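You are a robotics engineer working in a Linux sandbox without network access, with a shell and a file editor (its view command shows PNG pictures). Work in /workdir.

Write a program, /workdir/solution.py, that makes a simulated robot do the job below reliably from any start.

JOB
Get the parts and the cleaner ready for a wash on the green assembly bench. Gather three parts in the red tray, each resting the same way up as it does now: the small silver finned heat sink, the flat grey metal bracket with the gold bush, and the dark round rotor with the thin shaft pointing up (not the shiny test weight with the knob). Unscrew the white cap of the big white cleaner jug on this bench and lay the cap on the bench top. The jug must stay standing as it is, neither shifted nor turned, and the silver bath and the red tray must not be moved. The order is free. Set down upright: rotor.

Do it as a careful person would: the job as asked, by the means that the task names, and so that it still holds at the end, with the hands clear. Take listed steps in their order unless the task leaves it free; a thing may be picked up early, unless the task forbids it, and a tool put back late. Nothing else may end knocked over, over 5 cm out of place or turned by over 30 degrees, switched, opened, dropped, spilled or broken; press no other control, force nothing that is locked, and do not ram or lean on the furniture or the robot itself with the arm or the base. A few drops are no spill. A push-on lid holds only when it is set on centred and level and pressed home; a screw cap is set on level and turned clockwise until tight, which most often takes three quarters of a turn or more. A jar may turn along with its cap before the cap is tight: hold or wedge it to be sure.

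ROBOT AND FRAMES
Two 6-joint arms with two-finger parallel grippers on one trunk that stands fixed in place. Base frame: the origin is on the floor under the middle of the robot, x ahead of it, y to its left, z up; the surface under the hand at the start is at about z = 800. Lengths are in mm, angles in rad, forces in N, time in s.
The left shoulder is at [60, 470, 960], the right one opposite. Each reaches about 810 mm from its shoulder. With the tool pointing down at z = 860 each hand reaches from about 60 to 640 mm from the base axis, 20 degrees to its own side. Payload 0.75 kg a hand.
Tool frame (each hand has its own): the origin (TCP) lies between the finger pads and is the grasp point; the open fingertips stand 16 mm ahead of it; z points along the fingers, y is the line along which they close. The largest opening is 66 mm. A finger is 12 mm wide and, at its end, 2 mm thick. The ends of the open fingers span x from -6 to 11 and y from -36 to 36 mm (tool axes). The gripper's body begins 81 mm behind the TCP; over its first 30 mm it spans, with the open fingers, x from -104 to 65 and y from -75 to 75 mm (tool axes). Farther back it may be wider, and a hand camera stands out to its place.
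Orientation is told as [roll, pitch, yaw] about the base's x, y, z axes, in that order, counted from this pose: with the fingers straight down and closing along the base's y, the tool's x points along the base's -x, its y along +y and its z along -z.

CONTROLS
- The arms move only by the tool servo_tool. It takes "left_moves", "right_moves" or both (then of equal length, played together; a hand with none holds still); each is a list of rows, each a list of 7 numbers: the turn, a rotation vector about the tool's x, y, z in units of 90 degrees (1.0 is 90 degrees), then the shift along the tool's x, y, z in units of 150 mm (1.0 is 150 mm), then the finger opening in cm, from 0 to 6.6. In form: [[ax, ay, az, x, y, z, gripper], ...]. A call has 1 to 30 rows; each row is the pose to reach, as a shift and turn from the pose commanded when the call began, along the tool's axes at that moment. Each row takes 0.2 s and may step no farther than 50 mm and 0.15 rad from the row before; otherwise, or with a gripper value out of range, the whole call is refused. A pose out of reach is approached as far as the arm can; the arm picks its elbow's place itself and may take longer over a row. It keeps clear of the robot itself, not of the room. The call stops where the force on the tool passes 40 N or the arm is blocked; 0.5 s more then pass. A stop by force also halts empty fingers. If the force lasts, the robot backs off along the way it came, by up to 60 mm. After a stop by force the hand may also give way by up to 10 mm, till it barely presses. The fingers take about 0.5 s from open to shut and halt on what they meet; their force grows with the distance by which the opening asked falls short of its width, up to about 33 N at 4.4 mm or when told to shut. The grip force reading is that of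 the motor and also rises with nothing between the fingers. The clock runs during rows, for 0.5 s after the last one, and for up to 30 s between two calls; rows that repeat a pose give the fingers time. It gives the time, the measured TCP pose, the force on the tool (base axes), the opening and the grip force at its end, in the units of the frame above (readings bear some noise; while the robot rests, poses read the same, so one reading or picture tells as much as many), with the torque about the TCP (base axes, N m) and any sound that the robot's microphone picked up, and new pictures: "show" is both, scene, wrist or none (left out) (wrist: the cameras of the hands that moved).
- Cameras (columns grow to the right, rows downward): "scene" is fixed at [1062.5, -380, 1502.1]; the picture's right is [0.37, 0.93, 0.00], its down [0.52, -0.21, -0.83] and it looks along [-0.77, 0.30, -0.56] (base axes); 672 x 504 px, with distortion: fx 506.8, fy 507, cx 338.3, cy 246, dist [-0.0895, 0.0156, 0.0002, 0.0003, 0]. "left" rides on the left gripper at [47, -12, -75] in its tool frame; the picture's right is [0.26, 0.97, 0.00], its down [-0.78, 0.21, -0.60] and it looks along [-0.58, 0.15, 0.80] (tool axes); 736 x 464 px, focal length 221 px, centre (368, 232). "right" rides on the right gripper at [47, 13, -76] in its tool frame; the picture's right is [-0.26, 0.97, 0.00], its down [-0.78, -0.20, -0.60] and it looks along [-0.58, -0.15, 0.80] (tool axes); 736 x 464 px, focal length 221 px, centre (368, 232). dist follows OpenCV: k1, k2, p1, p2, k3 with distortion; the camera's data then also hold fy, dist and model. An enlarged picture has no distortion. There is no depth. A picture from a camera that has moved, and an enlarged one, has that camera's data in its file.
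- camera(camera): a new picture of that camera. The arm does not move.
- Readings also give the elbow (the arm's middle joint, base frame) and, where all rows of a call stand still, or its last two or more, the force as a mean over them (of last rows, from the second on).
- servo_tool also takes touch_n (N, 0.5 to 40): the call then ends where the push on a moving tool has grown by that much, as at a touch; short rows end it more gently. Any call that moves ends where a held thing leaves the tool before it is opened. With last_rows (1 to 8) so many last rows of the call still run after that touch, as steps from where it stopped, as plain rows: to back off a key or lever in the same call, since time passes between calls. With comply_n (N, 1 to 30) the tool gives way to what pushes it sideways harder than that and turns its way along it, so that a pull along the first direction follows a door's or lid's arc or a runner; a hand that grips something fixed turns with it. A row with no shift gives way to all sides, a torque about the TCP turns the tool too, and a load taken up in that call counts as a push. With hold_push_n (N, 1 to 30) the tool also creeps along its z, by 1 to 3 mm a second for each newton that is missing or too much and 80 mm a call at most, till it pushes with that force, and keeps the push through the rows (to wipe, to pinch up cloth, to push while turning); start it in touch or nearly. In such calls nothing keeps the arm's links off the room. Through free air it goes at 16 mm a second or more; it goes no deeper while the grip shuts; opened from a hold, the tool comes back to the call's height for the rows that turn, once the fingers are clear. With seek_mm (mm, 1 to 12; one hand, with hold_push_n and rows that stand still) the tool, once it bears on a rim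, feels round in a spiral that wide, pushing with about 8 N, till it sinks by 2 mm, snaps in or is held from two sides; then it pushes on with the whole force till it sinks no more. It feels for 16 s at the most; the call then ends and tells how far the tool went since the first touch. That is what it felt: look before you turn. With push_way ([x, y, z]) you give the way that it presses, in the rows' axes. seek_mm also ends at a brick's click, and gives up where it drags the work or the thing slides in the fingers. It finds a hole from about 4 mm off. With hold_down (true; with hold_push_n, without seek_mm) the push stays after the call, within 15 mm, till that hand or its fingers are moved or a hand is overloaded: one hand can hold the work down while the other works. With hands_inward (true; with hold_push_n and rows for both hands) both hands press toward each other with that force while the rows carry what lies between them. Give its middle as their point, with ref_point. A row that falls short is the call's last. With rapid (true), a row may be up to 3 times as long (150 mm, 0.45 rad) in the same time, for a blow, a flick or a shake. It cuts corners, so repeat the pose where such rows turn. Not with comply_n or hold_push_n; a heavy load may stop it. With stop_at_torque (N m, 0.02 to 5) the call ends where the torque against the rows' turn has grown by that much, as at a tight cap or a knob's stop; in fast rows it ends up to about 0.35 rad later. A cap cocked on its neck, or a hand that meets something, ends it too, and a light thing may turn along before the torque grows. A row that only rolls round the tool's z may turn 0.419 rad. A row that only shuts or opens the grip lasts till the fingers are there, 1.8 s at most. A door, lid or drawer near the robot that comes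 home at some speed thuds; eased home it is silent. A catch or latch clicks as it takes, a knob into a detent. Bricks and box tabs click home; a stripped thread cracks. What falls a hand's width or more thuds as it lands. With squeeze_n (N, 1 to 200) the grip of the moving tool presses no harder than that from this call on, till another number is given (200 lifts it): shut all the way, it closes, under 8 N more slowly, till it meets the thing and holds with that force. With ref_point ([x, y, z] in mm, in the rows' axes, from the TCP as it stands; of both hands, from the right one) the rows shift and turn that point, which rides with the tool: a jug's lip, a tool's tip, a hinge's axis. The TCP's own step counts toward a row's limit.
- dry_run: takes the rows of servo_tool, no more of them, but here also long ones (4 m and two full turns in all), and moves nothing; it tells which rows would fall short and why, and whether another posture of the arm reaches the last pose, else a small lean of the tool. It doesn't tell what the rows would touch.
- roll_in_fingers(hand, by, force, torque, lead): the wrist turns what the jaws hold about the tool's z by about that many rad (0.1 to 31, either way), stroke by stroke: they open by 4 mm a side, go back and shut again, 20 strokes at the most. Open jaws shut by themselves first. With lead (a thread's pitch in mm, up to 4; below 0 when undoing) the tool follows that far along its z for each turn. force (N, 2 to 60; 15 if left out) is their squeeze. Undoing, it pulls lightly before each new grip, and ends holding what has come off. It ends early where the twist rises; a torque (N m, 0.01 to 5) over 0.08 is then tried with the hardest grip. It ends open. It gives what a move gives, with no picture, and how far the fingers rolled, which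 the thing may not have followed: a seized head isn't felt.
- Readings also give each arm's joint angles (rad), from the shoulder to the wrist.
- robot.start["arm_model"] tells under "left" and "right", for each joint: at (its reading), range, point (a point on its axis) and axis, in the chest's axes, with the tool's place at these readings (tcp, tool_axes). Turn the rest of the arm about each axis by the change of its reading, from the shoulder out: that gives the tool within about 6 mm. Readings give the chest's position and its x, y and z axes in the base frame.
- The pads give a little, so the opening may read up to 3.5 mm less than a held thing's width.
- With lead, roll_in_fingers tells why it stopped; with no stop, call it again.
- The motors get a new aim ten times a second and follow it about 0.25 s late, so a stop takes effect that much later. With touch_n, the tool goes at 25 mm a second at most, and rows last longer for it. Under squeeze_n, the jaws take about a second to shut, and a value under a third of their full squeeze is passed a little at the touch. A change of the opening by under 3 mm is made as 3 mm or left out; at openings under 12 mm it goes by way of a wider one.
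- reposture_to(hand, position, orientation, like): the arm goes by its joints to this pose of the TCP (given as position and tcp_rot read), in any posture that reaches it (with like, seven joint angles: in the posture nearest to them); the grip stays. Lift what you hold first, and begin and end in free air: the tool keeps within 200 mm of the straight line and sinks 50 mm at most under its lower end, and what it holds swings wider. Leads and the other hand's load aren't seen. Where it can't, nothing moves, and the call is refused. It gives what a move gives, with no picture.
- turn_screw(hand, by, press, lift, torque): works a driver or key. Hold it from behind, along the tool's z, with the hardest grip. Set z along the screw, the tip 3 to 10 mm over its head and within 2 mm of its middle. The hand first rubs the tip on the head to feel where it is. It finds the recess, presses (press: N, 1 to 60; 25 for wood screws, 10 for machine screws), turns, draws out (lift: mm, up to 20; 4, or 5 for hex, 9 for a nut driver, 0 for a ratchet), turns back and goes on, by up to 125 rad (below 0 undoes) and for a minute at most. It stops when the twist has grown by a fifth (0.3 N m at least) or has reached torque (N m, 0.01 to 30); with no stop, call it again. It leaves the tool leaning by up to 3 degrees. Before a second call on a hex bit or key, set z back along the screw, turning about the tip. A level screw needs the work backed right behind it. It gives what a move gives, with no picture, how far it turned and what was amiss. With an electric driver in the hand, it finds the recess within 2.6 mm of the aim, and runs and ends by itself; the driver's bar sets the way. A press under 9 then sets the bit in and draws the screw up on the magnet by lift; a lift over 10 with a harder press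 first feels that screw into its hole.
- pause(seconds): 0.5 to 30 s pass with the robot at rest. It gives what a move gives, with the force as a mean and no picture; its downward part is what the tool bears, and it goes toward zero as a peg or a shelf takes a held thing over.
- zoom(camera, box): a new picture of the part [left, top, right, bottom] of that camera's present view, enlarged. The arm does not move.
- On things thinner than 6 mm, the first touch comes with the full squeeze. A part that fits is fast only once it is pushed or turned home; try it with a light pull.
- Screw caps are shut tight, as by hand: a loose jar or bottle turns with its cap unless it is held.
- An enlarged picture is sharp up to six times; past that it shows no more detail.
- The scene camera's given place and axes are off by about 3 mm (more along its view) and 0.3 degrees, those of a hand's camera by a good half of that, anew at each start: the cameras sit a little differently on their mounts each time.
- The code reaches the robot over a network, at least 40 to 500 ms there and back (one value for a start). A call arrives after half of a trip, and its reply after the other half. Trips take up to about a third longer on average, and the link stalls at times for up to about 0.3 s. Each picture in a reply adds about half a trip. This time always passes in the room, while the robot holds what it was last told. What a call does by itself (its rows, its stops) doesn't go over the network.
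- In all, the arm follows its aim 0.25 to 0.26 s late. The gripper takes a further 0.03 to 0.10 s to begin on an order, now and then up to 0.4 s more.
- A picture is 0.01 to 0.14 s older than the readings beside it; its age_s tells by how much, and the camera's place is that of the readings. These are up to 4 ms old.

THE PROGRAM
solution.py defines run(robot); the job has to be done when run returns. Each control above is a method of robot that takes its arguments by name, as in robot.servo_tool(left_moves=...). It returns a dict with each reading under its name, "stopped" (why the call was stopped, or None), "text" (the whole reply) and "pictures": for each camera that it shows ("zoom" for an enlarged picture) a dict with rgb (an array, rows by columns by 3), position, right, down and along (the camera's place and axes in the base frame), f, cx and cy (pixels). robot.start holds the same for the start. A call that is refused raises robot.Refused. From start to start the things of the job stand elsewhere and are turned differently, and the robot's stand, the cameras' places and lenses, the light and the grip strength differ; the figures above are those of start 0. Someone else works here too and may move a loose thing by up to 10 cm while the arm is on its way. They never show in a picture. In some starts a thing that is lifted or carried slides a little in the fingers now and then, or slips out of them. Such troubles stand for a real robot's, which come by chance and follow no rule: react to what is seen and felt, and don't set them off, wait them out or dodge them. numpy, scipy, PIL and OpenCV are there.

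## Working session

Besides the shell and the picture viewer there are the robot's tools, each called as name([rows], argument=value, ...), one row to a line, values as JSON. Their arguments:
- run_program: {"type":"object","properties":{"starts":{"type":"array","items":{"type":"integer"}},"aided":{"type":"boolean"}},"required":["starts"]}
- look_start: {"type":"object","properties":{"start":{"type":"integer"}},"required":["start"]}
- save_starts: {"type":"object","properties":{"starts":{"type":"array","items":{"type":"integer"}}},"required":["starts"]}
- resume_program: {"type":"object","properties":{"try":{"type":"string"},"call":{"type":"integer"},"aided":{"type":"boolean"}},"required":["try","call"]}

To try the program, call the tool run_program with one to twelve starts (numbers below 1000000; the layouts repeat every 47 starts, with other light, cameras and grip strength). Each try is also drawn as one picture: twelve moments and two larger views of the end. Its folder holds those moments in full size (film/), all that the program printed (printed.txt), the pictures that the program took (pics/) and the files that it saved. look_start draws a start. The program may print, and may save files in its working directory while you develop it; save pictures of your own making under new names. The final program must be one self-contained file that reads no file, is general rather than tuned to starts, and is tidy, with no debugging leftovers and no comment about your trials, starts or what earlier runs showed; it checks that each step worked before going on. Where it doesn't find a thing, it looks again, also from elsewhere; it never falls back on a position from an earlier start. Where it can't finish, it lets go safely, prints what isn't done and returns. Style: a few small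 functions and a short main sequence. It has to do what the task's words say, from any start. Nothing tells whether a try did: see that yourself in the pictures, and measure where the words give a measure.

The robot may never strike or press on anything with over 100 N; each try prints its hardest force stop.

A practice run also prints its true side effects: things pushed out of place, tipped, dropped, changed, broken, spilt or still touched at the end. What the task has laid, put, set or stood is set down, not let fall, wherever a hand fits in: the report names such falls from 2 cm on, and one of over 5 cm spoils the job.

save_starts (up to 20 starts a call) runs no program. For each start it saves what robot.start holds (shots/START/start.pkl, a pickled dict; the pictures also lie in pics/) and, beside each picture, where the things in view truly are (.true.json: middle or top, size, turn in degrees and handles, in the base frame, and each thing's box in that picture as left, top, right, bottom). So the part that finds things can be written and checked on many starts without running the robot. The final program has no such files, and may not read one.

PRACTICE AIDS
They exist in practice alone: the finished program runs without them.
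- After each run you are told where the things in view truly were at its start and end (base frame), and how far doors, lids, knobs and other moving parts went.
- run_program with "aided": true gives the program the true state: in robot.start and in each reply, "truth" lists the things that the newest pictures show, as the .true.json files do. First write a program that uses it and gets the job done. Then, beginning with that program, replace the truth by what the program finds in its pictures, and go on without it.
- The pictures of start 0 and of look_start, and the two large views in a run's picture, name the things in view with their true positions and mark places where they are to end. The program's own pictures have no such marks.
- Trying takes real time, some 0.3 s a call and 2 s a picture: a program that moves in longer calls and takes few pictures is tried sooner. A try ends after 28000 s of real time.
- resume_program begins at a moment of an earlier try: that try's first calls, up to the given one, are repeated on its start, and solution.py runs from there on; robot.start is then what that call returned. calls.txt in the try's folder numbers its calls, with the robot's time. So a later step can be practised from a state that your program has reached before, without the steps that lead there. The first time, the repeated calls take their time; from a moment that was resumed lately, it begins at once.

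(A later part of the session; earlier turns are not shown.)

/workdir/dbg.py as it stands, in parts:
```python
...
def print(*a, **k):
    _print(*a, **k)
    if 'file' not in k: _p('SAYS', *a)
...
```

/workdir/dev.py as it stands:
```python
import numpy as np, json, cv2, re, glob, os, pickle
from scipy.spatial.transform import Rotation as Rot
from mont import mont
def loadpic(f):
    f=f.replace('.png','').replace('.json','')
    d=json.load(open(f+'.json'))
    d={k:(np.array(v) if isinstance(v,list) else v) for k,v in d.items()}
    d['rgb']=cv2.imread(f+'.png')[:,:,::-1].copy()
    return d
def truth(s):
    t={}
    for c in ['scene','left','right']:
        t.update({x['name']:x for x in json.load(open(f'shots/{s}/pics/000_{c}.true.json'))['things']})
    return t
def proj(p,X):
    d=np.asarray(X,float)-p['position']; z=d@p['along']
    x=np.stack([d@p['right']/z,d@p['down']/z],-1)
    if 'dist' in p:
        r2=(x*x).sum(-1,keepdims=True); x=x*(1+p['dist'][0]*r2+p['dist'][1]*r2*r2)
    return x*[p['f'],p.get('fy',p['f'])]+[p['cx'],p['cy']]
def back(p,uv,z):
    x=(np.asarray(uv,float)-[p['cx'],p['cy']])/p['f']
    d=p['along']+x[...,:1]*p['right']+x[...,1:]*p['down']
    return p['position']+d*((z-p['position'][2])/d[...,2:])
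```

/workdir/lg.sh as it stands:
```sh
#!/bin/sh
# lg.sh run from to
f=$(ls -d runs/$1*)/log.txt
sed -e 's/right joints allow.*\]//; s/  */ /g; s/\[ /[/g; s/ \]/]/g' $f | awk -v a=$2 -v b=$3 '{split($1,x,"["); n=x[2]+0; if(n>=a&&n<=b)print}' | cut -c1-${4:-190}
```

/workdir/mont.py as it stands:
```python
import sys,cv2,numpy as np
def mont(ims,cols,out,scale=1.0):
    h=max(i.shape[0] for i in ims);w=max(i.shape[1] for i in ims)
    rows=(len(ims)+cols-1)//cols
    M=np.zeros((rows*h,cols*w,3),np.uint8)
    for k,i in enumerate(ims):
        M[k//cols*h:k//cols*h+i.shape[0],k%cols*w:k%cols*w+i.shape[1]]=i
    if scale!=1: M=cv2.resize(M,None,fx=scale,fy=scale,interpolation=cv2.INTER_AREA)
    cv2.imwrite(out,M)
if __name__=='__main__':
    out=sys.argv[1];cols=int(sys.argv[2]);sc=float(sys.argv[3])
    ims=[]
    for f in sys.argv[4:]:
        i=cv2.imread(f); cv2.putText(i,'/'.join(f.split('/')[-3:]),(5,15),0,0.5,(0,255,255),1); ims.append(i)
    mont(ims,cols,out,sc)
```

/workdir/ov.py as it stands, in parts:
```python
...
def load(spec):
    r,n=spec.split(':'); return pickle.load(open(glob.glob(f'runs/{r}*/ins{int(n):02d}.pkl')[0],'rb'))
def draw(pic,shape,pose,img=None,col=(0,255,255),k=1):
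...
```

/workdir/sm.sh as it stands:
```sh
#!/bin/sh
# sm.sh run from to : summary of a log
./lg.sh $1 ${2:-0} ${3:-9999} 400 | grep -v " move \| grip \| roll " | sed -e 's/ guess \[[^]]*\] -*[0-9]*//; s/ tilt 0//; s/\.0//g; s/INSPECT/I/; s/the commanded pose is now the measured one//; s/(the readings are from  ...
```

run_program(starts=[3,7,9,16,1,5], aided=true)

```text
start 3: the program ran to its end; ended at 234 s after 159 calls; force stops 0; side effects: none; picture: runs/021_start3/film.png
truly, at the start (base frame, mm): heat sink middle [401.0, -349.0, 811.0], turned -156.0 degrees; tray middle [478.0, 27.0, 811.0], turned 180.0 degrees; bracket middle [559.0, -241.0, 811.0], turned -22.0 degrees; magnet rotor middle [615.0, -116.0, 825.0], turned 161.0 degrees; cleaner jug middle [449.0, 261.0, 997.0], turned 0.0 degrees; assembly bench top top [704.0, 450.0, 800.0], turned -90.0 degrees; cleaner jug cap middle [404.0, 261.0, 1108.0], turned 0.0 degrees; ultrasonic bath middle [445.0, 265.0, 890.0], turned 0.0 degrees
truly, at the end (base frame, mm): heat sink middle [495.0, -19.0, 815.0], turned -89.0 degrees; tray middle [476.0, 27.0, 811.0], turned 180.0 degrees; bracket middle [427.0, 31.0, 815.0], turned 61.0 degrees; magnet rotor middle [543.0, 12.0, 829.0], turned 147.0 degrees; cleaner jug middle [449.0, 261.0, 997.0], turned 0.0 degrees; assembly bench top top [704.0, 450.0, 800.0], turned -90.0 degrees; ultrasonic bath middle [445.0, 265.0, 890.0], turned 0.0 degrees
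truly, parts that move: ultrasonic bath timer knob turns from 0 (shut) to 270 (open) degrees: 0 at the start, 0 to 0 on the way, 0 at the end; ultrasonic bath power button slides from 0 (shut) to 2 (open) mm: -0 at the start, -0 to -0 on the way, -0 at the end; control unit screw slides from 0 (shut) to 6 (open) mm: 0 at the start, 0 to 6 on the way, 0 at the end; control unit lid turns from 0 (shut) to 110 (open) degrees: -0 at the start, -0 to -0 on the way, -0 at the end; bracket bush slides from 0 (shut) to 8 (open) mm: 0 at the start, 0 to 0 on the way, 0 at the end; connector pin row slides from 0 (shut) to 6 (open) mm: 0 at the start, 0 to 0 on the way, 0 at the end; ioniser power switch turns from 0 (shut) to 90 (open) degrees: 0 at the start, 0 to 0 on the way, 0 at the end; control unit lid turns from 0 (shut) to 110 (open) degrees: -0 at the start, -0 to -0 on the way, -0 at the end

start 7: the program ran to its end; ended at 206 s after 162 calls; force stops 0; side effects: none; picture: runs/021_start7/film.png
truly, at the start (base frame, mm): heat sink middle [523.0, -164.0, 811.0], turned -77.0 degrees; tray middle [455.0, 62.0, 811.0], turned 81.0 degrees; bracket middle [557.0, -311.0, 811.0], turned -115.0 degrees; magnet rotor middle [731.0, -336.0, 825.0], turned -173.0 degrees; cleaner jug middle [499.0, 294.0, 997.0], turned 0.0 degrees; assembly bench top top [754.0, 400.0, 800.0], turned -90.0 degrees; cleaner jug cap middle [454.0, 294.0, 1108.0], turned 0.0 degrees; ultrasonic bath middle [495.0, 298.0, 890.0], turned 0.0 degrees; bracket bush middle [557.0, -311.0, 823.0], slid to 0.0 (shut 0.0, open 8.0)
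truly, at the end (base frame, mm): heat sink middle [450.0, 96.0, 815.0], turned -122.0 degrees; tray middle [455.0, 62.0, 811.0], turned 81.0 degrees; bracket middle [442.0, 13.0, 815.0], turned -105.0 degrees; magnet rotor middle [504.0, 44.0, 829.0], turned -157.0 degrees; cleaner jug middle [499.0, 295.0, 997.0], turned -1.0 degrees; assembly bench top top [754.0, 400.0, 800.0], turned -90.0 degrees; ultrasonic bath middle [495.0, 298.0, 890.0], turned 0.0 degrees; cleaner jug cap middle [460.0, 526.0, 811.0], turned -164.0 degrees
truly, parts that move: bracket bush slides from 0 (shut) to 8 (open) mm: 0 at the start, 0 to 0 on the way, 0 at the end; ultrasonic bath timer knob turns from 0 (shut) to 270 (open) degrees: 0 at the start, 0 to 0 on the way, 0 at the end; ultrasonic bath power button slides from 0 (shut) to 2 (open) mm: -0 at the start, -0 to -0 on the way, -0 at the end; control unit screw slides from 0 (shut) to 6 (open) mm: 0 at the start, 0 to 6 on the way, 0 at the end; control unit lid turns from 0 (shut) to 110 (open) degrees: -0 at the start, -0 to -0 on the way, -0 at the end; connector pin row slides from 0 (shut) to 6 (open) mm: 0 at the start, 0 to 0 on the way, 0 at the end; ioniser power switch turns from 0 (shut) to 90 (open) degrees: 0 at the start, 0 to 0 on the way, 0 at the end; control unit lid turns from 0 (shut) to 110 (open) degrees: -0 at the start, -0 to -0 on the way, -0 at the end

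start 9: the program ran to its end; ended at 270 s after 190 calls; force stops 0; side effects: none; picture: runs/021_start9/film.png
truly, at the start (base frame, mm): heat sink middle [578.0, -320.0, 811.0], turned 88.0 degrees; tray middle [507.0, 18.0, 811.0], turned -140.0 degrees; bracket middle [667.0, -349.0, 811.0], turned 53.0 degrees; magnet rotor middle [737.0, -191.0, 825.0], turned 38.0 degrees; cleaner jug middle [499.0, 288.0, 997.0], turned 0.0 degrees; assembly bench top top [754.0, 500.0, 800.0], turned -90.0 degrees; cleaner jug cap middle [454.0, 288.0, 1108.0], turned 0.0 degrees; ultrasonic bath middle [495.0, 292.0, 890.0], turned 0.0 degrees
truly, at the end (base frame, mm): heat sink middle [560.0, 34.0, 815.0], turned 45.0 degrees; tray middle [507.0, 18.0, 811.0], turned -140.0 degrees; bracket middle [480.0, 7.0, 815.0], turned 60.0 degrees; magnet rotor middle [515.0, -30.0, 829.0], turned -5.0 degrees; cleaner jug middle [498.0, 288.0, 997.0], turned 0.0 degrees; assembly bench top top [754.0, 500.0, 800.0], turned -90.0 degrees; cleaner jug cap middle [452.0, 528.0, 811.0], turned -150.0 degrees; ultrasonic bath middle [495.0, 292.0, 890.0], turned 0.0 degrees
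truly, parts that move: ultrasonic bath timer knob turns from 0 (shut) to 270 (open) degrees: 0 at the start, 0 to 0 on the way, 0 at the end; ultrasonic bath power button slides from 0 (shut) to 2 (open) mm: -0 at the start, -0 to -0 on the way, -0 at the end; control unit screw slides from 0 (shut) to 6 (open) mm: 0 at the start, 0 to 6 on the way, 6 at the end; control unit lid turns from 0 (shut) to 110 (open) degrees: -0 at the start, -0 to -0 on the way, -0 at the end; control unit lid turns from 0 (shut) to 110 (open) degrees: -0 at the start, -0 to -0 on the way, -0 at the end; control unit lid turns from 0 (shut) to 110 (open) degrees: -0 at the start, -0 to -0 on the way, -0 at the end; bracket bush slides from 0 (shut) to 8 (open) mm: 0 at the start, 0 to 0 on the way, 0 at the end; connector pin row slides from 0 (shut) to 6 (open) mm: 0 at the start, 0 to 0 on the way, 0 at the end

start 16: the program ran to its end; ended at 222 s after 168 calls; force stops 0; side effects: none; picture: runs/021_start16/film.png
truly, at the start (base frame, mm): heat sink middle [381.0, -295.0, 811.0], turned -144.0 degrees; tray middle [454.0, 36.0, 811.0], turned -148.0 degrees; bracket middle [519.0, -276.0, 811.0], turned -95.0 degrees; magnet rotor middle [711.0, -137.0, 825.0], turned 14.0 degrees; cleaner jug middle [449.0, 341.0, 997.0], turned 0.0 degrees; assembly bench top top [704.0, 550.0, 800.0], turned -90.0 degrees; cleaner jug cap middle [404.0, 341.0, 1108.0], turned 0.0 degrees; ultrasonic bath middle [445.0, 345.0, 890.0], turned 0.0 degrees; bracket bush middle [519.0, -276.0, 823.0], slid to 0.0 (shut 0.0, open 8.0)
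truly, at the end (base frame, mm): heat sink middle [502.0, 41.0, 815.0], turned -135.0 degrees; tray middle [452.0, 38.0, 811.0], turned -148.0 degrees; bracket middle [412.0, 7.0, 815.0], turned -133.0 degrees; magnet rotor middle [462.0, 91.0, 829.0], turned 74.0 degrees; cleaner jug middle [449.0, 342.0, 997.0], turned 0.0 degrees; assembly bench top top [704.0, 550.0, 800.0], turned -90.0 degrees; ultrasonic bath middle [445.0, 345.0, 890.0], turned 0.0 degrees; cleaner jug cap middle [412.0, 580.0, 811.0], turned -156.0 degrees
truly, parts that move: bracket bush slides from 0 (shut) to 8 (open) mm: 0 at the start, 0 to 0 on the way, 0 at the end; control unit lid turns from 0 (shut) to 110 (open) degrees: -0 at the start, -0 to -0 on the way, -0 at the end; control unit screw slides from 0 (shut) to 6 (open) mm: 6 at the start, 6 to 6 on the way, 6 at the end; control unit lid turns from 0 (shut) to 110 (open) degrees: -0 at the start, -0 to -0 on the way, -0 at the end; control unit lid turns from 0 (shut) to 110 (open) degrees: -0 at the start, -0 to -0 on the way, -0 at the end; connector pin row slides from 0 (shut) to 6 (open) mm: 0 at the start, 0 to 0 on the way, 0 at the end; ioniser power switch turns from 0 (shut) to 90 (open) degrees: 0 at the start, 0 to 0 on the way, 0 at the end; ultrasonic bath timer knob turns from 0 (shut) to 270 (open) degrees: 0 at the start, 0 to 0 on the way, 0 at the end

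start 1: the program ran to its end; ended at 271 s after 154 calls; force stops 0; side effects: none; picture: runs/021_start1/film.png
truly, at the start (base frame, mm): heat sink middle [483.0, -299.0, 811.0], turned 101.0 degrees; tray middle [438.0, 43.0, 811.0], turned 124.0 degrees; bracket middle [640.0, -258.0, 811.0], turned -2.0 degrees; magnet rotor middle [611.0, -44.0, 825.0], turned -99.0 degrees; cleaner jug middle [449.0, 352.0, 997.0], turned 0.0 degrees; assembly bench top top [704.0, 550.0, 800.0], turned -90.0 degrees; cleaner jug cap middle [404.0, 352.0, 1108.0], turned 0.0 degrees; ultrasonic bath middle [445.0, 355.0, 890.0], turned 0.0 degrees
truly, at the end (base frame, mm): heat sink middle [375.0, 76.0, 815.0], turned 30.0 degrees; tray middle [436.0, 39.0, 811.0], turned 124.0 degrees; bracket middle [446.0, 29.0, 815.0], turned 45.0 degrees; magnet rotor middle [496.0, -27.0, 829.0], turned -14.0 degrees; cleaner jug middle [448.0, 351.0, 997.0], turned 1.0 degrees; assembly bench top top [704.0, 550.0, 800.0], turned -90.0 degrees; ultrasonic bath middle [445.0, 355.0, 890.0], turned 0.0 degrees; cleaner jug cap middle [416.0, 580.0, 811.0], turned -143.0 degrees
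truly, parts that move: control unit lid turns from 0 (shut) to 110 (open) degrees: -0 at the start, -0 to -0 on the way, -0 at the end; control unit screw slides from 0 (shut) to 6 (open) mm: 6 at the start, 6 to 6 on the way, 6 at the end; control unit lid turns from 0 (shut) to 110 (open) degrees: -0 at the start, -0 to -0 on the way, -0 at the end; control unit lid turns from 0 (shut) to 110 (open) degrees: -0 at the start, -0 to -0 on the way, -0 at the end; bracket bush slides from 0 (shut) to 8 (open) mm: 0 at the start, 0 to 0 on the way, 0 at the end; connector pin row slides from 0 (shut) to 6 (open) mm: 0 at the start, 0 to 0 on the way, 0 at the end; ultrasonic bath timer knob turns from 0 (shut) to 270 (open) degrees: 0 at the start, 0 to 0 on the way, 0 at the end

start 5: the program ran to its end; ended at 407 s after 332 calls; force stops 0; side effects: closed unit was pushed out of place; fail tray was pushed out of place; picture: runs/021_start5/film.png
truly, at the start (base frame, mm): heat sink middle [468.0, -161.0, 811.0], turned -166.0 degrees; tray middle [511.0, 92.0, 811.0], turned 88.0 degrees; bracket middle [461.0, -340.0, 811.0], turned 16.0 degrees; magnet rotor middle [660.0, -95.0, 825.0], turned -25.0 degrees; cleaner jug middle [449.0, 314.0, 997.0], turned 0.0 degrees; assembly bench top top [704.0, 400.0, 800.0], turned -90.0 degrees; cleaner jug cap middle [404.0, 314.0, 1108.0], turned 0.0 degrees; ultrasonic bath middle [445.0, 318.0, 890.0], turned 0.0 degrees; bracket bush middle [461.0, -340.0, 823.0], slid to 0.0 (shut 0.0, open 8.0)
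truly, at the end (base frame, mm): heat sink middle [577.0, -63.0, 821.0], turned -118.0 degrees; tray middle [658.0, -25.0, 811.0], turned 62.0 degrees; bracket middle [624.0, -43.0, 815.0], turned 63.0 degrees; magnet rotor middle [680.0, 71.0, 829.0], turned -22.0 degrees; cleaner jug middle [448.0, 314.0, 997.0], turned 0.0 degrees; assembly bench top top [704.0, 400.0, 800.0], turned -90.0 degrees; ultrasonic bath middle [445.0, 318.0, 890.0], turned 0.0 degrees; cleaner jug cap middle [396.0, 541.0, 811.0], turned -154.0 degrees
truly, parts that move: bracket bush slides from 0 (shut) to 8 (open) mm: 0 at the start, 0 to 0 on the way, 0 at the end; control unit screw slides from 0 (shut) to 6 (open) mm: 0 at the start, 0 to 6 on the way, 6 at the end; control unit lid turns from 0 (shut) to 110 (open) degrees: -0 at the start, -0 to -0 on the way, -0 at the end; ultrasonic bath timer knob turns from 0 (shut) to 270 (open) degrees: 0 at the start, 0 to 0 on the way, -0 at the end; connector pin row slides from 0 (shut) to 6 (open) mm: 0 at the start, 0 to 0 on the way, 0 at the end; ultrasonic bath power button slides from 0 (shut) to 2 (open) mm: -0 at the start, -0 to -0 on the way, -0 at the end; control unit lid turns from 0 (shut) to 110 (open) degrees: -0 at the start, -0 to -0 on the way, -0 at the end; control unit lid turns from 0 (shut) to 110 (open) degrees: -0 at the start, -0 to -0 on the way, -0 at the end
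survey: the hand does not see the tray standing where it was expected
```

```bash
cd /workdir; ./sm.sh 021_start5 0 9999 140
```

```text
[3 1s] FIND bath [0.58, 0.55] [411.2 312.2 800.] -0 true [404, 314, 1108] 0
[6 6s] I 1 jug [0.68, 0.69, 0.56, 0.53, 0.69] [399.3 312.8 802.2] -0 true [404, 314, 1108] 0 skew [4.9 0.3 1.5]
[11 13s] I 2 cap [0.68, 0.68, 0.68, 0.68, 0.68] [399.7 311.8 1098.9] -43 true [404, 314, 1108] 0 skew [7.2 -1.2 1.6]
[49 67s] I 3 cap [0.94] [398.3 536.3 802.2] 15 true [396, 541, 811] -154 skew [6.4 1.8 1.4]
[54 72s] FIND tray [0.86, 0.84] [515.7 92. 800.] 87 true [511, 92, 811] 88
[57 77s] I 4 tray [0.95] [513.5 87.1 794.4] 87 true [511, 92, 811] 88 skew [-1.6 -1.3 2.2]
[61 81s] FIND heat sink [0.89, 0.86] [471.5 -163.8 800.] 14 true [468, -161, 811] -166
[63 81s] FIND rotor [0.85, 0.82] [661.1 -98.5 800.] 0 true [660, -95, 825] -25
[65 81s] FIND bracket [0.9, 0.86] [463.4 -340.7 800.] 15 true [461, -340, 811] 16
[66 81s] TRAY [0.87] False
[66 81s] GRIP bracket angle -43 lean 0.55
[69 92s] I 5 bracket [0.9] [458.8 -339.4 799.6] 15 true [461, -340, 811] 16 skew [0.6 0.8 2.2]
[71 93s] I 6 bracket [0.87] [459.6 -339.5 799.7] 15 true [461, -340, 811] 16 skew [0.5 1.2 2.2]
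[77 101s] CARRY 54
[80 106s] TRAY [0.83] False
[89 116s] I 7 bracket [0.84] [491.6 46.7 799.5] 93 true [494, 51, 815] 94 skew [-0.7 -0.9 2.2]
[94 122s] FIND rotor [0.85, 0.82] [661.1 -98.5 800.] 0 true [660, -95, 825] -25
[96 122s] FIND heat sink [0.89, 0.86] [471.5 -163.8 800.] 14 true [468, -161, 811] -166
[97 122s] TRAY [0.86] False
[97 122s] GRIP heat sink angle 0 lean 0.55
[100 132s] I 8 heat sink [0.86] [466.4 -162.7 792.8] 13 true [468, -161, 811] -166 skew [1. 1.6 2.2]
[102 134s] I 9 heat sink [0.85] [473. -160.9 792.8] 12 true [468, -161, 811] -166 skew [1.1 1.8 2.2]
[106 139s] CARRY 61
[110 144s] TRAY [0.8] False
[117 152s] I 10 heat sink [0.5, 0.43, 0.49, 0.48, 0.43] [492.2 34.1 806.9] 52 true [482, 18, 834] -124 tilt 30 skew [3. -0.6 2.3]
[122 160s] FIND rotor [0.85, 0.82] [661.1 -98.5 800.] 0 true [660, -95, 825] -25
[123 160s] TRAY [0.86] False
[123 160s] GRIP rotor angle 30 lean 0.77
[126 168s] I 11 rotor [0.82, 0.81, 0.82, 0.82, 0.8] [655.3 -97.6 795.1] 0 true [660, -95, 825] -25 skew [-1.3 0.5 2.3]
[129 171s] I 12 rotor [0.84, 0.83, 0.84, 0.85, 0.82] [656.5 -95.4 793.8] 0 true [660, -95, 825] -25 skew [-1.2 0.3 2.3]
[133 177s] CARRY 61
[138 184s] TRAY [0.79] False
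[146 193s] I 13 rotor [0.82, 0.82, 0.83, 0.83, 0.82] [493.9 108.4 796.5] 30 true [498, 112, 829] 2 skew [-1.6 -0.1 2.3]
[148 193s] FIND tray [0.82, 0.79] [513.4 86.8 800.] 87 true [511, 92, 811] 88
[152 199s] I 14 tray [0.81] [518.1 71.4 796.1] 87 true [511, 92, 811] 88 skew [-3.2 -0.8 1.4]
[153 199s] I 15 heat sink [0.7] [436.3 4.5 797.7] 58 true [471, 10, 822] -123 tilt 14 skew [4.6 4.9 1.5]
[154 199s] I 16 bracket [0.82] [497.1 39.7 799.8] 91 true [500, 45, 815] 92 skew [-0.5 -1. 1.6]
[155 199s] I 17 rotor [0.84, 0.84, 0.84, 0.84, 0.84] [495.1 99.2 795.8] 30 true [498, 112, 829] 2 skew [-1.3 0.2 1.6]
[196 235s] FIND heat sink [0.53, 0.32, 0.42, 0.2, 0.43, 0.43, 0.32, 0.32, 0.46, 0.43, 0.38, 0.35, 0.65, 0.59, 0.56, 0.31, 0.39, 0.34, 0.3, 0
[197 235s] TRAY [0.87] False
[197 235s] GRIP heat sink angle -90 lean 0.77
[200 255s] I 18 heat sink [0.34, 0.39, 0.51, 0.54, 0.31] [449.5 -0.6 805.7] 57 true [471, 10, 822] -123 tilt 14 skew [3.2 6.9 1.7]
[200 255s] GRIP heat sink angle 0 lean 0.44
[204 263s] I 19 heat sink [0.82] [453.4 4. 797.4] 57 true [471, 10, 822] -123 tilt 14 skew [6.7 9.6 1.8]
[208 267s] I 20 heat sink [0.84] [468.9 8.2 796.6] 60 true [471, 10, 822] -123 tilt 14 skew [5.8 10.1 1.7]
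[214 278s] CARRY 61
[218 283s] TRAY [0.67] False
[227 292s] I 21 heat sink [0.6, 0.72] [483. 14.7 799.6] 50 true [504, 14, 819] -130 tilt 12 skew [10.5 3.1 2.5]
[229 292s] FIND tray [0.84, 0.83] [595.1 8.6 800.] 49 true [589, 29, 811] 50
[233 298s] I 22 tray [0.36, 0.31, 0.51, 0.31, 0.9] [581.6 32.3 793.9] 49 true [589, 29, 811] 50 skew [1.2 -0.1 2.4]
[234 298s] I 23 heat sink [0.82] [489.2 15.2 787.6] 57 true [504, 14, 819] -130 tilt 12 skew [1.4 3.3 2.4]
[235 298s] I 24 bracket [0.64, 0.43, 0.42, 0.85] [560.2 21.5 800.1] 56 true [562, 25, 815] 57 skew [-0.6 -0.1 2.4]
[236 298s] I 25 rotor [0.26, 0.34, 0.28, 0.27, 0.25] the hand does not see the rotor standing where it was expected true [631, 120, 829] -32
[249 306s] FIND rotor [0.76, 0.74, 0.52, 0.43, 0.58, 0.51, 0.51, 0.44, 0.77, 0.75, 0.53] [622.2 122.2 800.] 0 true [631, 120, 829] -32
[250 306s] TRAY [0.84] False
[250 306s] GRIP rotor angle 45 lean 0.77
[256 322s] I 26 rotor [0.79, 0.78, 0.79, 0.79, 0.78] [627.8 117.2 795.] 0 true [631, 120, 829] -32 skew [-0.7 0.7 2.4]
[258 322s] FIND tray [0.81, 0.79] [581.6 32.2 800.] 49 true [589, 29, 811] 50
[262 328s] I 27 tray [0.75, 0.94] [588.9 26.1 794.5] 49 true [589, 29, 811] 50 skew [-1.1 -1.1 2.2]
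[263 328s] I 28 heat sink [0.82] [501.6 6.8 786.2] 59 true [504, 14, 819] -130 tilt 12 skew [-2.1 1.4 2.2]
[264 328s] I 29 bracket [0.41, 0.45, 0.44, 0.46, 0.36] the hand does not see the bracket standing where it was expected true [562, 25, 815] 
[265 328s] I 30 rotor [0.81, 0.82, 0.4, 0.82, 0.81] [624.9 108.2 795.1] 0 true [631, 120, 829] -32 skew [-1.2 0.2 2.2]
[269 336s] FIND bracket [0.94, 0.91] [560.4 21.7 800.] 57 true [562, 25, 815] 57
[270 336s] TRAY [0.83] False
[270 336s] GRIP bracket angle -29 lean 0.77
[274 344s] I 31 bracket [0.71, 0.71, 0.54, 0.71, 0.71] [561.1 23. 799.7] 57 true [562, 25, 815] 57 skew [-1.6 -0.2 2.2]
[276 344s] FIND tray [0.84, 0.82] [588.9 26.3 800.] 49 true [589, 29, 811] 50
[280 350s] I 32 tray [0.94] [589.4 25.9 794.8] 49 true [589, 29, 811] 50 skew [-1.3 -1.3 2.2]
[281 350s] I 33 heat sink [0.81] [495.2 11.2 787.4] 58 true [504, 14, 819] -130 tilt 12 skew [-0.4 1.7 2.2]
[282 350s] I 34 bracket [0.86] [559.9 21.4 798.2] 56 true [562, 25, 815] 57 skew [-0.9 -0.9 2.2]
[283 350s] I 35 rotor [0.81, 0.81, 0.82, 0.82, 0.81] [625.1 109.1 793.3] 0 true [631, 120, 829] -32 skew [-1.2 0.3 2.2]
[287 357s] FIND heat sink [0.78, 0.68] [500. 6.1 800.] 39 true [504, 14, 819] -130 tilt 12
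[288 357s] TRAY [0.84] False
[288 357s] GRIP heat sink angle 0 lean 0.55
[291 366s] I 36 heat sink [0.82] [496.2 14.8 797.8] 55 true [504, 14, 819] -130 tilt 12 skew [4.9 2.6 2.3]
[291 366s] GRIP heat sink angle 0 lean 0.55
[293 369s] I 37 heat sink [0.83] [492.9 17.6 797.7] 52 true [504, 14, 819] -130 tilt 12 skew [8.3 2.8 2.3]
[295 371s] I 38 heat sink [0.82] [503.5 16. 797.5] 56 true [504, 14, 819] -130 tilt 12 skew [7.2 2.6 2.3]
[299 376s] CARRY 61
[303 381s] TRAY [0.64] False
[310 389s] I 39 heat sink [0.82] [558. -55. 800.9] 66 true [577, -63, 821] -118 tilt 19 skew [12. 6.5 2.2]
[322 389s] FIND tray [0.82, 0.64, 0.5, 0.5, 0.39, 0.45, 0.43, 0.5, 0.51, 0.45, 0.83, 0.82] [658.2 -28.5 800.] 62 true [658, -25, 811] 62
[326 398s] I 40 tray [0.29, 0.37, 0.35, 0.34, 0.32] the hand does not see the tray standing where it was expected true [658, -25, 811] 62 sk
[326 398s] SAYS survey: the hand does not see the tray standing where it was expected
[332 407s] END
```

View /workdir/runs/021_start5/film.png

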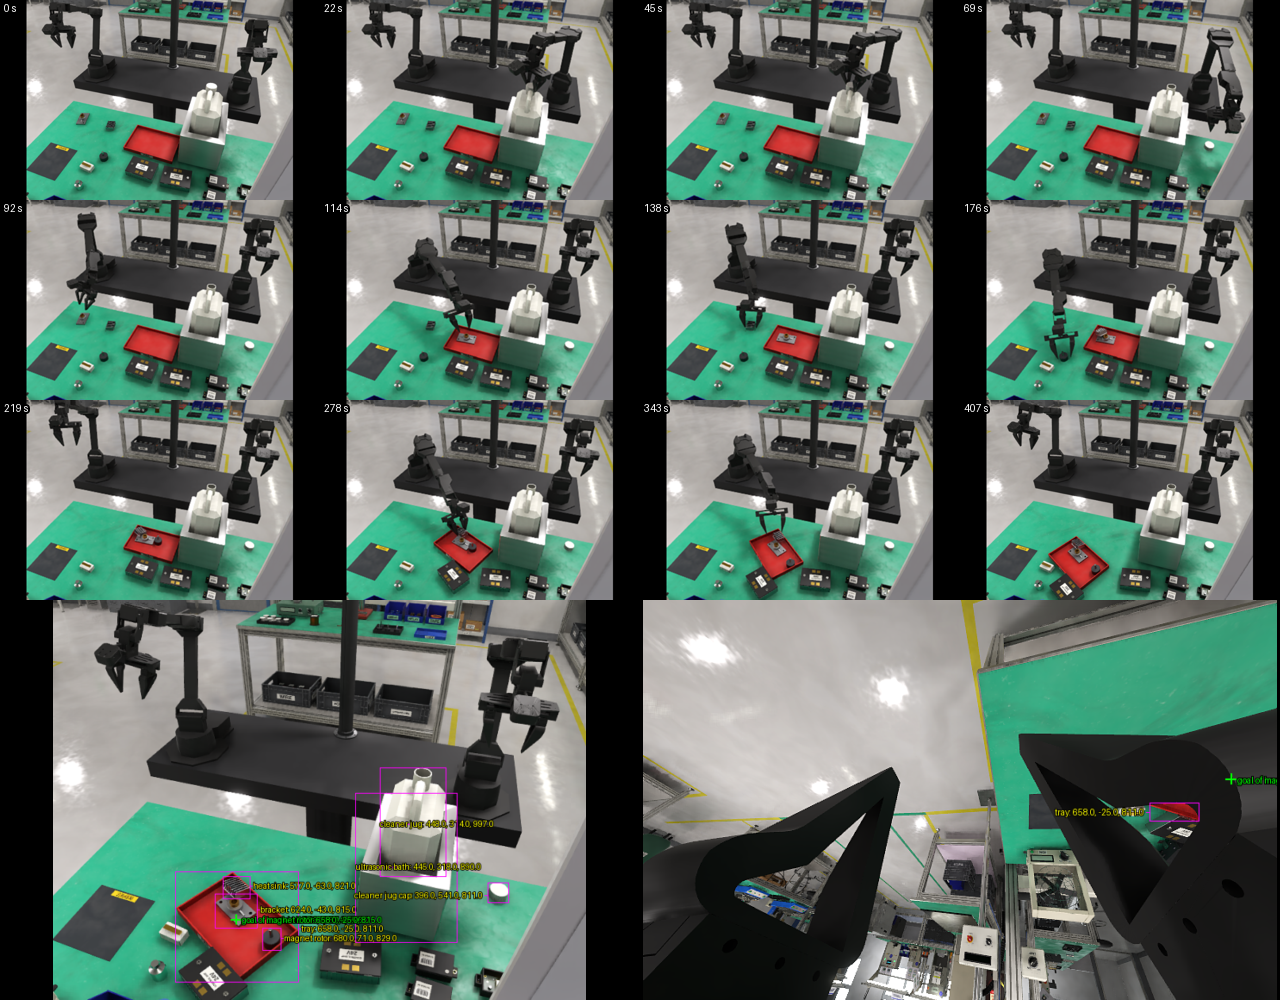

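```bash
cd /workdir; python - <<'E'
import dev,numpy as np,pickle
for s in range(34):
    T=dev.truth(s); b=T['assembly bench top']; b=b.get('centre') or b.get('top')
    d=lambda n:round(np.hypot(T[n]['centre'][0]-60,T[n]['centre'][1]+470))
    print(s,b[:2],'tray',T['tray']['centre'][:2],T['tray']['yaw'],d('tray'),'| sink',d('heat sink'),'brk',d('bracket'),'rot',d('magnet rotor'),'bath',np.array(T['ultrasonic bath']['centre'][:2])-b[:2])
st=pickle.load(open('shots/0/start.pkl','rb'))
for j in st['arm_model']['right']['joints']: print(j['range'])
E
```

```text
0 [604.0, 250.0] tray [350.0, -96.0] -177.0 473 | sink 259 brk 381 rot 516 bath [-259.  -79.]
1 [704.0, 550.0] tray [438.0, 43.0] 124.0 637 | sink 456 brk 618 rot 696 bath [-259. -195.]
2 [754.0, 500.0] tray [521.0, 9.0] 169.0 665 | sink 496 brk 564 rot 700 bath [-259. -202.]
3 [704.0, 450.0] tray [478.0, 27.0] 180.0 649 | sink 362 brk 549 rot 658 bath [-259. -185.]
4 [754.0, 500.0] tray [475.0, 13.0] -68.0 637 | sink 567 brk 529 rot 650 bath [-259. -191.]
5 [704.0, 400.0] tray [511.0, 92.0] 88.0 721 | sink 512 brk 422 rot 708 bath [-259.  -82.]
6 [604.0, 350.0] tray [373.0, -163.0] -119.0 438 | sink 372 brk 268 rot 447 bath [-259. -194.]
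7 [754.0, 400.0] tray [455.0, 62.0] 81.0 663 | sink 555 brk 522 rot 684 bath [-259. -102.]Traceback (most recent call last):
  File "<stdin>", line 3, in <module>
KeyError: 'assembly bench top'
```

```bash
cd /workdir; python - <<'E'
import dev,numpy as np,pickle
for s in range(34):
    T=dev.truth(s); b=T.get('assembly bench top',{'top':[0,0]}); b=b.get('centre') or b.get('top')
    d=lambda n:round(np.hypot(T[n]['centre'][0]-60,T[n]['centre'][1]+470)) if n in T else None
    if s>7: print(s,b[:2],'tray',T['tray']['centre'][:2],T['tray']['yaw'],d('tray'),'| sink',d('heat sink'),'brk',d('bracket'),'rot',d('magnet rotor'))
st=pickle.load(open('shots/0/start.pkl','rb'))
m=st['arm_model']['right']; print([j['range'] for j in m['joints']])
E
```

```text
8 [0, 0] tray [349.0, -113.0] -132.0 459 | sink 299 brk 497 rot 539
9 [754.0, 500.0] tray [507.0, 18.0] -140.0 662 | sink 539 brk 619 rot 732
10 [704.0, 350.0] tray [433.0, -46.0] 31.0 565 | sink 407 brk 450 rot 683
11 [654.0, 350.0] tray [404.0, 29.0] -72.0 606 | sink 404 brk 593 rot 565
12 [654.0, 300.0] tray [406.0, -50.0] -27.0 544 | sink 342 brk 519 rot 623
13 [654.0, 400.0] tray [417.0, -41.0] -178.0 558 | sink 379 brk 434 rot 586
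14 [654.0, 400.0] tray [394.0, -84.0] 79.0 510 | sink 307 brk 561 rot 624
15 [654.0, 400.0] tray [417.0, -60.0] -168.0 544 | sink 386 brk 509 rot 637
16 [704.0, 550.0] tray [454.0, 36.0] -148.0 641 | sink 366 brk 498 rot 731
17 [654.0, 500.0] tray [426.0, -18.0] 11.0 582 | sink 317 brk 483 rot 519
18 [754.0, 400.0] tray [497.0, 7.0] -11.0 647 | sink 486 brk 617 rot 716
19 [704.0, 450.0] tray [429.0, -20.0] -14.0 582 | sink 480 brk 417 rot 624
20 [654.0, 450.0] tray [425.0, -10.0] -166.0 587 | sink 419 brk 473 rot 578
21 [704.0, 400.0] tray [460.0, -82.0] 161.0 557 | sink 360 brk 598 rot 705
22 [654.0, 400.0] tray [416.0, -33.0] -20.0 564 | sink 309 brk 500 rot 498
23 [654.0, 350.0] tray [406.0, -163.0] 84.0 463 | sink 269 brk 406 rot 513
24 [654.0, 450.0] tray [450.0, -15.0] 99.0 599 | sink 326 brk 443 rot 568
25 [704.0, 550.0] tray [394.0, 12.0] -95.0 586 | sink 440 brk 434 rot 693
26 [654.0, 400.0] tray [392.0, -22.0] -28.0 558 | sink 372 brk 415 rot 587
27 [704.0, 350.0] tray [489.0, 11.0] 180.0 645 | sink 373 brk 487 rot 637
28 [654.0, 300.0] tray [408.0, -37.0] 38.0 556 | sink 353 brk 537 rot 597
29 [704.0, 450.0] tray [481.0, 123.0] -175.0 727 | sink 398 brk 592 rot 623
30 [704.0, 450.0] tray [441.0, 3.0] -168.0 607 | sink 396 brk 462 rot 610
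31 [704.0, 550.0] tray [453.0, 82.0] -171.0 678 | sink 532 brk 547 rot 680
32 [654.0, 400.0] tray [451.0, -38.0] 80.0 583 | sink 381 brk 602 rot 679
33 [704.0, 450.0] tray [466.0, -108.0] 163.0 544 | sink 331 brk 576 rot 575Traceback (most recent call last):
  File "<stdin>", line 7, in <module>
KeyError: 'joints'
```

```bash
cd /workdir; cat > tt.py <<'E'
import sys,glob,pickle
for r in sys.argv[1:]:
    last=None; out=[]
    for f in sorted(glob.glob(f'runs/{r}/ins*.pkl')):
        d=pickle.load(open(f,'rb')); t=d['truth'].get('tray')
        if t and (t['centre'],t['yaw'])!=last: last=(t['centre'],t['yaw']); out.append(f"{f[-6:-4]} {d['name']} {last}")
    print(r,out)
E
python tt.py 021_start1 021_start3 021_start16; ./lg.sh 021_start1 78 150 175 | grep -v "TEXT\|FIND" | cut -c1-150 | head -70
```

```text
021_start1 ['01 jug ([438.0, 43.0, 811.0], 124.0)', '03 cap ([685.0, 718.0, 811.0], -91.0)', '04 tray ([438.0, 43.0, 811.0], 124.0)', '10 heat sink ([440.0, 40.0, 811.0], 124.0)', '13 rotor ([436.0, 39.0, 811.0], 124.0)']
021_start3 ['01 jug ([478.0, 27.0, 811.0], 180.0)', '03 cap ([685.0, 628.0, 811.0], -91.0)', '04 tray ([478.0, 27.0, 811.0], 180.0)', '10 heat sink ([476.0, 27.0, 811.0], 180.0)']
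021_start16 ['01 jug ([454.0, 36.0, 811.0], -148.0)', '03 cap ([685.0, 708.0, 811.0], -91.0)', '04 tray ([454.0, 36.0, 811.0], -148.0)', '10 heat sink ([452.0, 38.0, 811.0], -148.0)']sed: read error on runs/021_start1: Is a directory
```

```bash
cd /workdir; sed -i 's|f=$(ls -d runs/$1\*)/log.txt|f=runs/$1/log.txt|' lg.sh; sed -i "s|f'runs/{r}\*/ins|f'runs/{r}/ins|" ov.py; ./lg.sh 021_start1 96 150 175 | grep -v "TEXT\|FIND" | sed 's/ q \[.*//' | cut -c1-150 | head -70
```

```text
[96 161s] TRAY [0.76] False
[96 161s] GRIP heat sink angle 0 lean 0.44
[97 173s] move r [493.5 -318.9 940.] err [0.1 -1. 0.] [0.5 0.2 -0.5] F [-18. -2. -2.] g 65.9
[98 175s] move r [493.5 -318.9 892.7] err [-1.7 -0.9 -2.5] [-0.1 0.3 -0.1] F [6. 0. 6.] g 65.9
[99 175s] INSPECT 8 heat sink [0.89] [486.3 -294.8 801.1] 100 guess [491.2 -306.2 800.] 101 true [483.0, -299.0, 811.0] 101.0 tilt 0 skew [-6.5 -0.8 1
[100 178s] move r [488.8 -308.5 849.1] err [0.4 -1.4 -0.3] [-0.1 -0.1 0.2] F [4. -1. 5.] g 65.9
[101 178s] INSPECT 9 heat sink [0.87] [487.9 -291.8 802.1] 101 guess [486.3 -294.8 801.1] 100 true [483.0, -299.0, 811.0] 101.0 tilt 0 skew [-6.9 -1.4
[102 180s] move r [488.1 -292.9 828.] err [1.2 -0. 0.3] [0. 0.3 -0.1] F [-15. -4. 4.] g 65.9
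[103 182s] grip 60 -> 60.1 [490. -292.1 828.1] F [-11. -3. 3.]
[104 183s] move r [488.1 -292.9 823.] err [3.2 -0.7 3.2] [0.4 -0.3 -0.7] F [7. 1. 6.] g 60.1
[105 185s] grip 0 -> 38.9 [491.1 -294. 826.1] F [3. 0. 9.]
[105 185s] CARRY 64
[106 187s] move r [491.1 -294. 886.8] err [-3.3 -1.6 -6.5] [-0.5 0.9 -0.2] F [-3. 0. -10.] g 38.9
[107 188s] move r [491.1 -294. 886.8] err [-0.1 -0.7 -1.5] [-0.3 0.3 0.2] F [-1. -1. -8.] g 38.9
[108 193s] move r [387.2 67. 881.2] err [-1.6 0.6 -5.2] [-1. 0.2 0.4] F [-13. -27. -2.] g 38.9
[109 193s] TRAY [0.7] False
[110 195s] move r [387.2 67. 851.4] err [-0.7 0.5 1.8] [-0.4 -0.3 0.1] F [2. 6. 6.] g 38.9
[111 197s] move r [387.2 67. 820.4] err [1.1 0.6 2.1] [0.4 -0.6 0.1] F [8. 17. 9.] g 38.9
[112 199s] grip 53 -> 52.6 [387.4 68.5 822.6] F [-3. -2. 5.]
[113 200s] move r [387.2 67. 876.4] err [1. -3.2 -14.9] [-1. 0.1 0.] F [-2. -4. -9.] g 52.9
[114 202s] grip 66 -> 65.9 [387.1 65.1 863.9] F [-3. -5. -8.]
[115 204s] move r [377. 61.1 893.3] err [-1.3 -0.9 -6.2] [-0.6 0. 0.1] F [14. 23. -3.] g 65.9
[116 204s] INSPECT 10 heat sink [0.87] [389.6 60.3 797.7] 31 guess [388.2 67.6 800.5] 30 true [378.0, 76.0, 815.0] 30.0 tilt 0 skew [-5.6 0.6 1.5]
[117 206s] move r [375.7 60.2 940.] err [-2.1 -1.2 -0.4] [-0.5 0.4 0.] F [-2. -4. -9.] g 65.9
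[118 210s] move r [300.6 -470. 1158.2] err [1.3 4. 1.9] [0.5 -1. 0.5] F [-9. 3. -13.] g 65.9
[119 212s] move r [300.6 -470. 1158.2] err [0.2 2.9 1.6] [0.5 -0.7 -0.] F [1. -2. 6.] g 65.9
[122 212s] TRAY [0.77] False
[122 212s] GRIP rotor angle 15 lean 0.77
[123 220s] move r [582.3 -62.1 940.] err [-2.9 0.2 -4.7] [-0.3 0.2 0.1] F [-17. -16. -1.] g 65.9
[124 222s] move r [582.3 -62.1 884.2] err [0. -5.6 -5.2] [-0.5 0.5 -0.3] F [4. 5. 6.] g 65.9
[125 222s] INSPECT 11 rotor [0.82, 0.82, 0.82, 0.83, 0.81] [622.6 -64.3 793.6] 0 guess [619.1 -52.2 800.] 0 true [611.0, -44.0, 825.0] -99.0 tilt 0 sk
[126 225s] move r [598.7 -70.6 835.2] err [0.3 -2.6 -0.7] [-0.4 0. -0.2] F [-16. -15. 4.] g 65.9
[127 225s] INSPECT 12 rotor [0.75, 0.75, 0.76, 0.79, 0.78] [625. -63.7 794.6] 0 guess [622.6 -64.3 793.6] 0 true [611.0, -44.0, 825.0] -99.0 tilt 0 sk
[128 228s] move r [621.4 -64.7 819.7] err [1.8 -2.3 -1.] [-0.4 -0.1 -0.2] F [-22. -19. 4.] g 65.9
[129 230s] move r [621.4 -64.7 819.7] err [1.7 -0.8 0.2] [-0.3 0.1 0.1] F [4. 3. -6.] g 65.9
[130 231s] grip 56 -> 56.2 [623.5 -64.7 821.8] F [11. 10. -7.]
[131 232s] move r [621.4 -64.7 814.7] err [1.2 0.1 -2.7] [-0.2 0.1 0.3] F [-11. -10. 8.] g 55.8
[132 234s] grip 0 -> 36.0 [623.3 -63.2 812.2] F [-8. -8. 7.]
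[132 234s] CARRY 64
[133 237s] move r [623.3 -63.2 878.5] err [0.1 -0.1 -1.9] [-0.6 0.1 0.5] F [-2. -2. -12.] g 36.0
[134 240s] move r [500.4 -30. 880.4] err [0.6 0.5 -0.7] [-0.5 -0.1 -0.1] F [-25. -15. -1.] g 36.0
[135 240s] TRAY [0.7] False
[136 243s] move r [500.4 -30. 850.6] err [1.1 -1.6 -3.3] [-0.9 -0.8 0.1] F [6. 5. 3.] g 36.0
[137 244s] move r [500.4 -30. 850.6] err [0.8 -0.1 0.8] [-0.1 -0.3 0.2] F [-21. -12. 1.] g 36.0
[138 246s] move r [500.4 -30. 819.6] err [2.8 1.5 14.] [1. -0.3 -0.3] F [-9. -6. 12.] g 36.0
[139 248s] grip 50 -> 49.7 [505.1 -28.6 833.6] F [-7. -5. 10.]
[140 249s] move r [500.4 -30. 875.6] err [0.9 -2. 4.9] [0.5 -0.2 -0.2] F [-3. -1. -8.] g 50.0
[141 251s] grip 66 -> 65.9 [501.3 -31.5 882.9] F [12. 6. -6.]
[142 252s] move r [509.3 -63.2 884.8] err [-0.5 -3.9 -1.4] [-0.2 0. 0.3] F [24. 14. -6.] g 65.9
[143 252s] INSPECT 13 rotor [0.48, 0.43, 0.65, 0.48, 0.48] [499.4 -24. 811.6] 90 guess [499.5 -26.3 800.5] 90 true [496.0, -27.0, 829.0] -14.0 tilt 0 
[146 257s] move r [508.8 -67.1 940.] err [2. 0.3 1.1] [0.2 -0.1 -0.1] F [-4. -2. -9.] g 65.9
[147 260s] move r [365.5 -72.7 1060.] err [-5.1 0.7 2.5] [0.2 -0.1 0.3] F [0. -1. -10.] g 65.9
[148 262s] move r [365.5 -72.7 1060.] err [-3.6 1.7 -1.1] [-0.3 -0.1 0.3] F [-12. -14. -8.] g 65.9
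[149 262s] INSPECT 14 tray [0.95] [444.4 30.9 797.1] 124 guess [444.7 30.4 800.] 124 true [436.0, 39.0, 811.0] 124.0 tilt 0 skew [-4.6 -2.7 1.2]
[150 262s] INSPECT 15 bracket [0.93] [450.6 20.7 803.5] 45 guess [455.2 21.9 802.3] 45 true [446.0, 29.0, 815.0] 45.0 tilt 0 skew [-4. -2.7 1.2]
```

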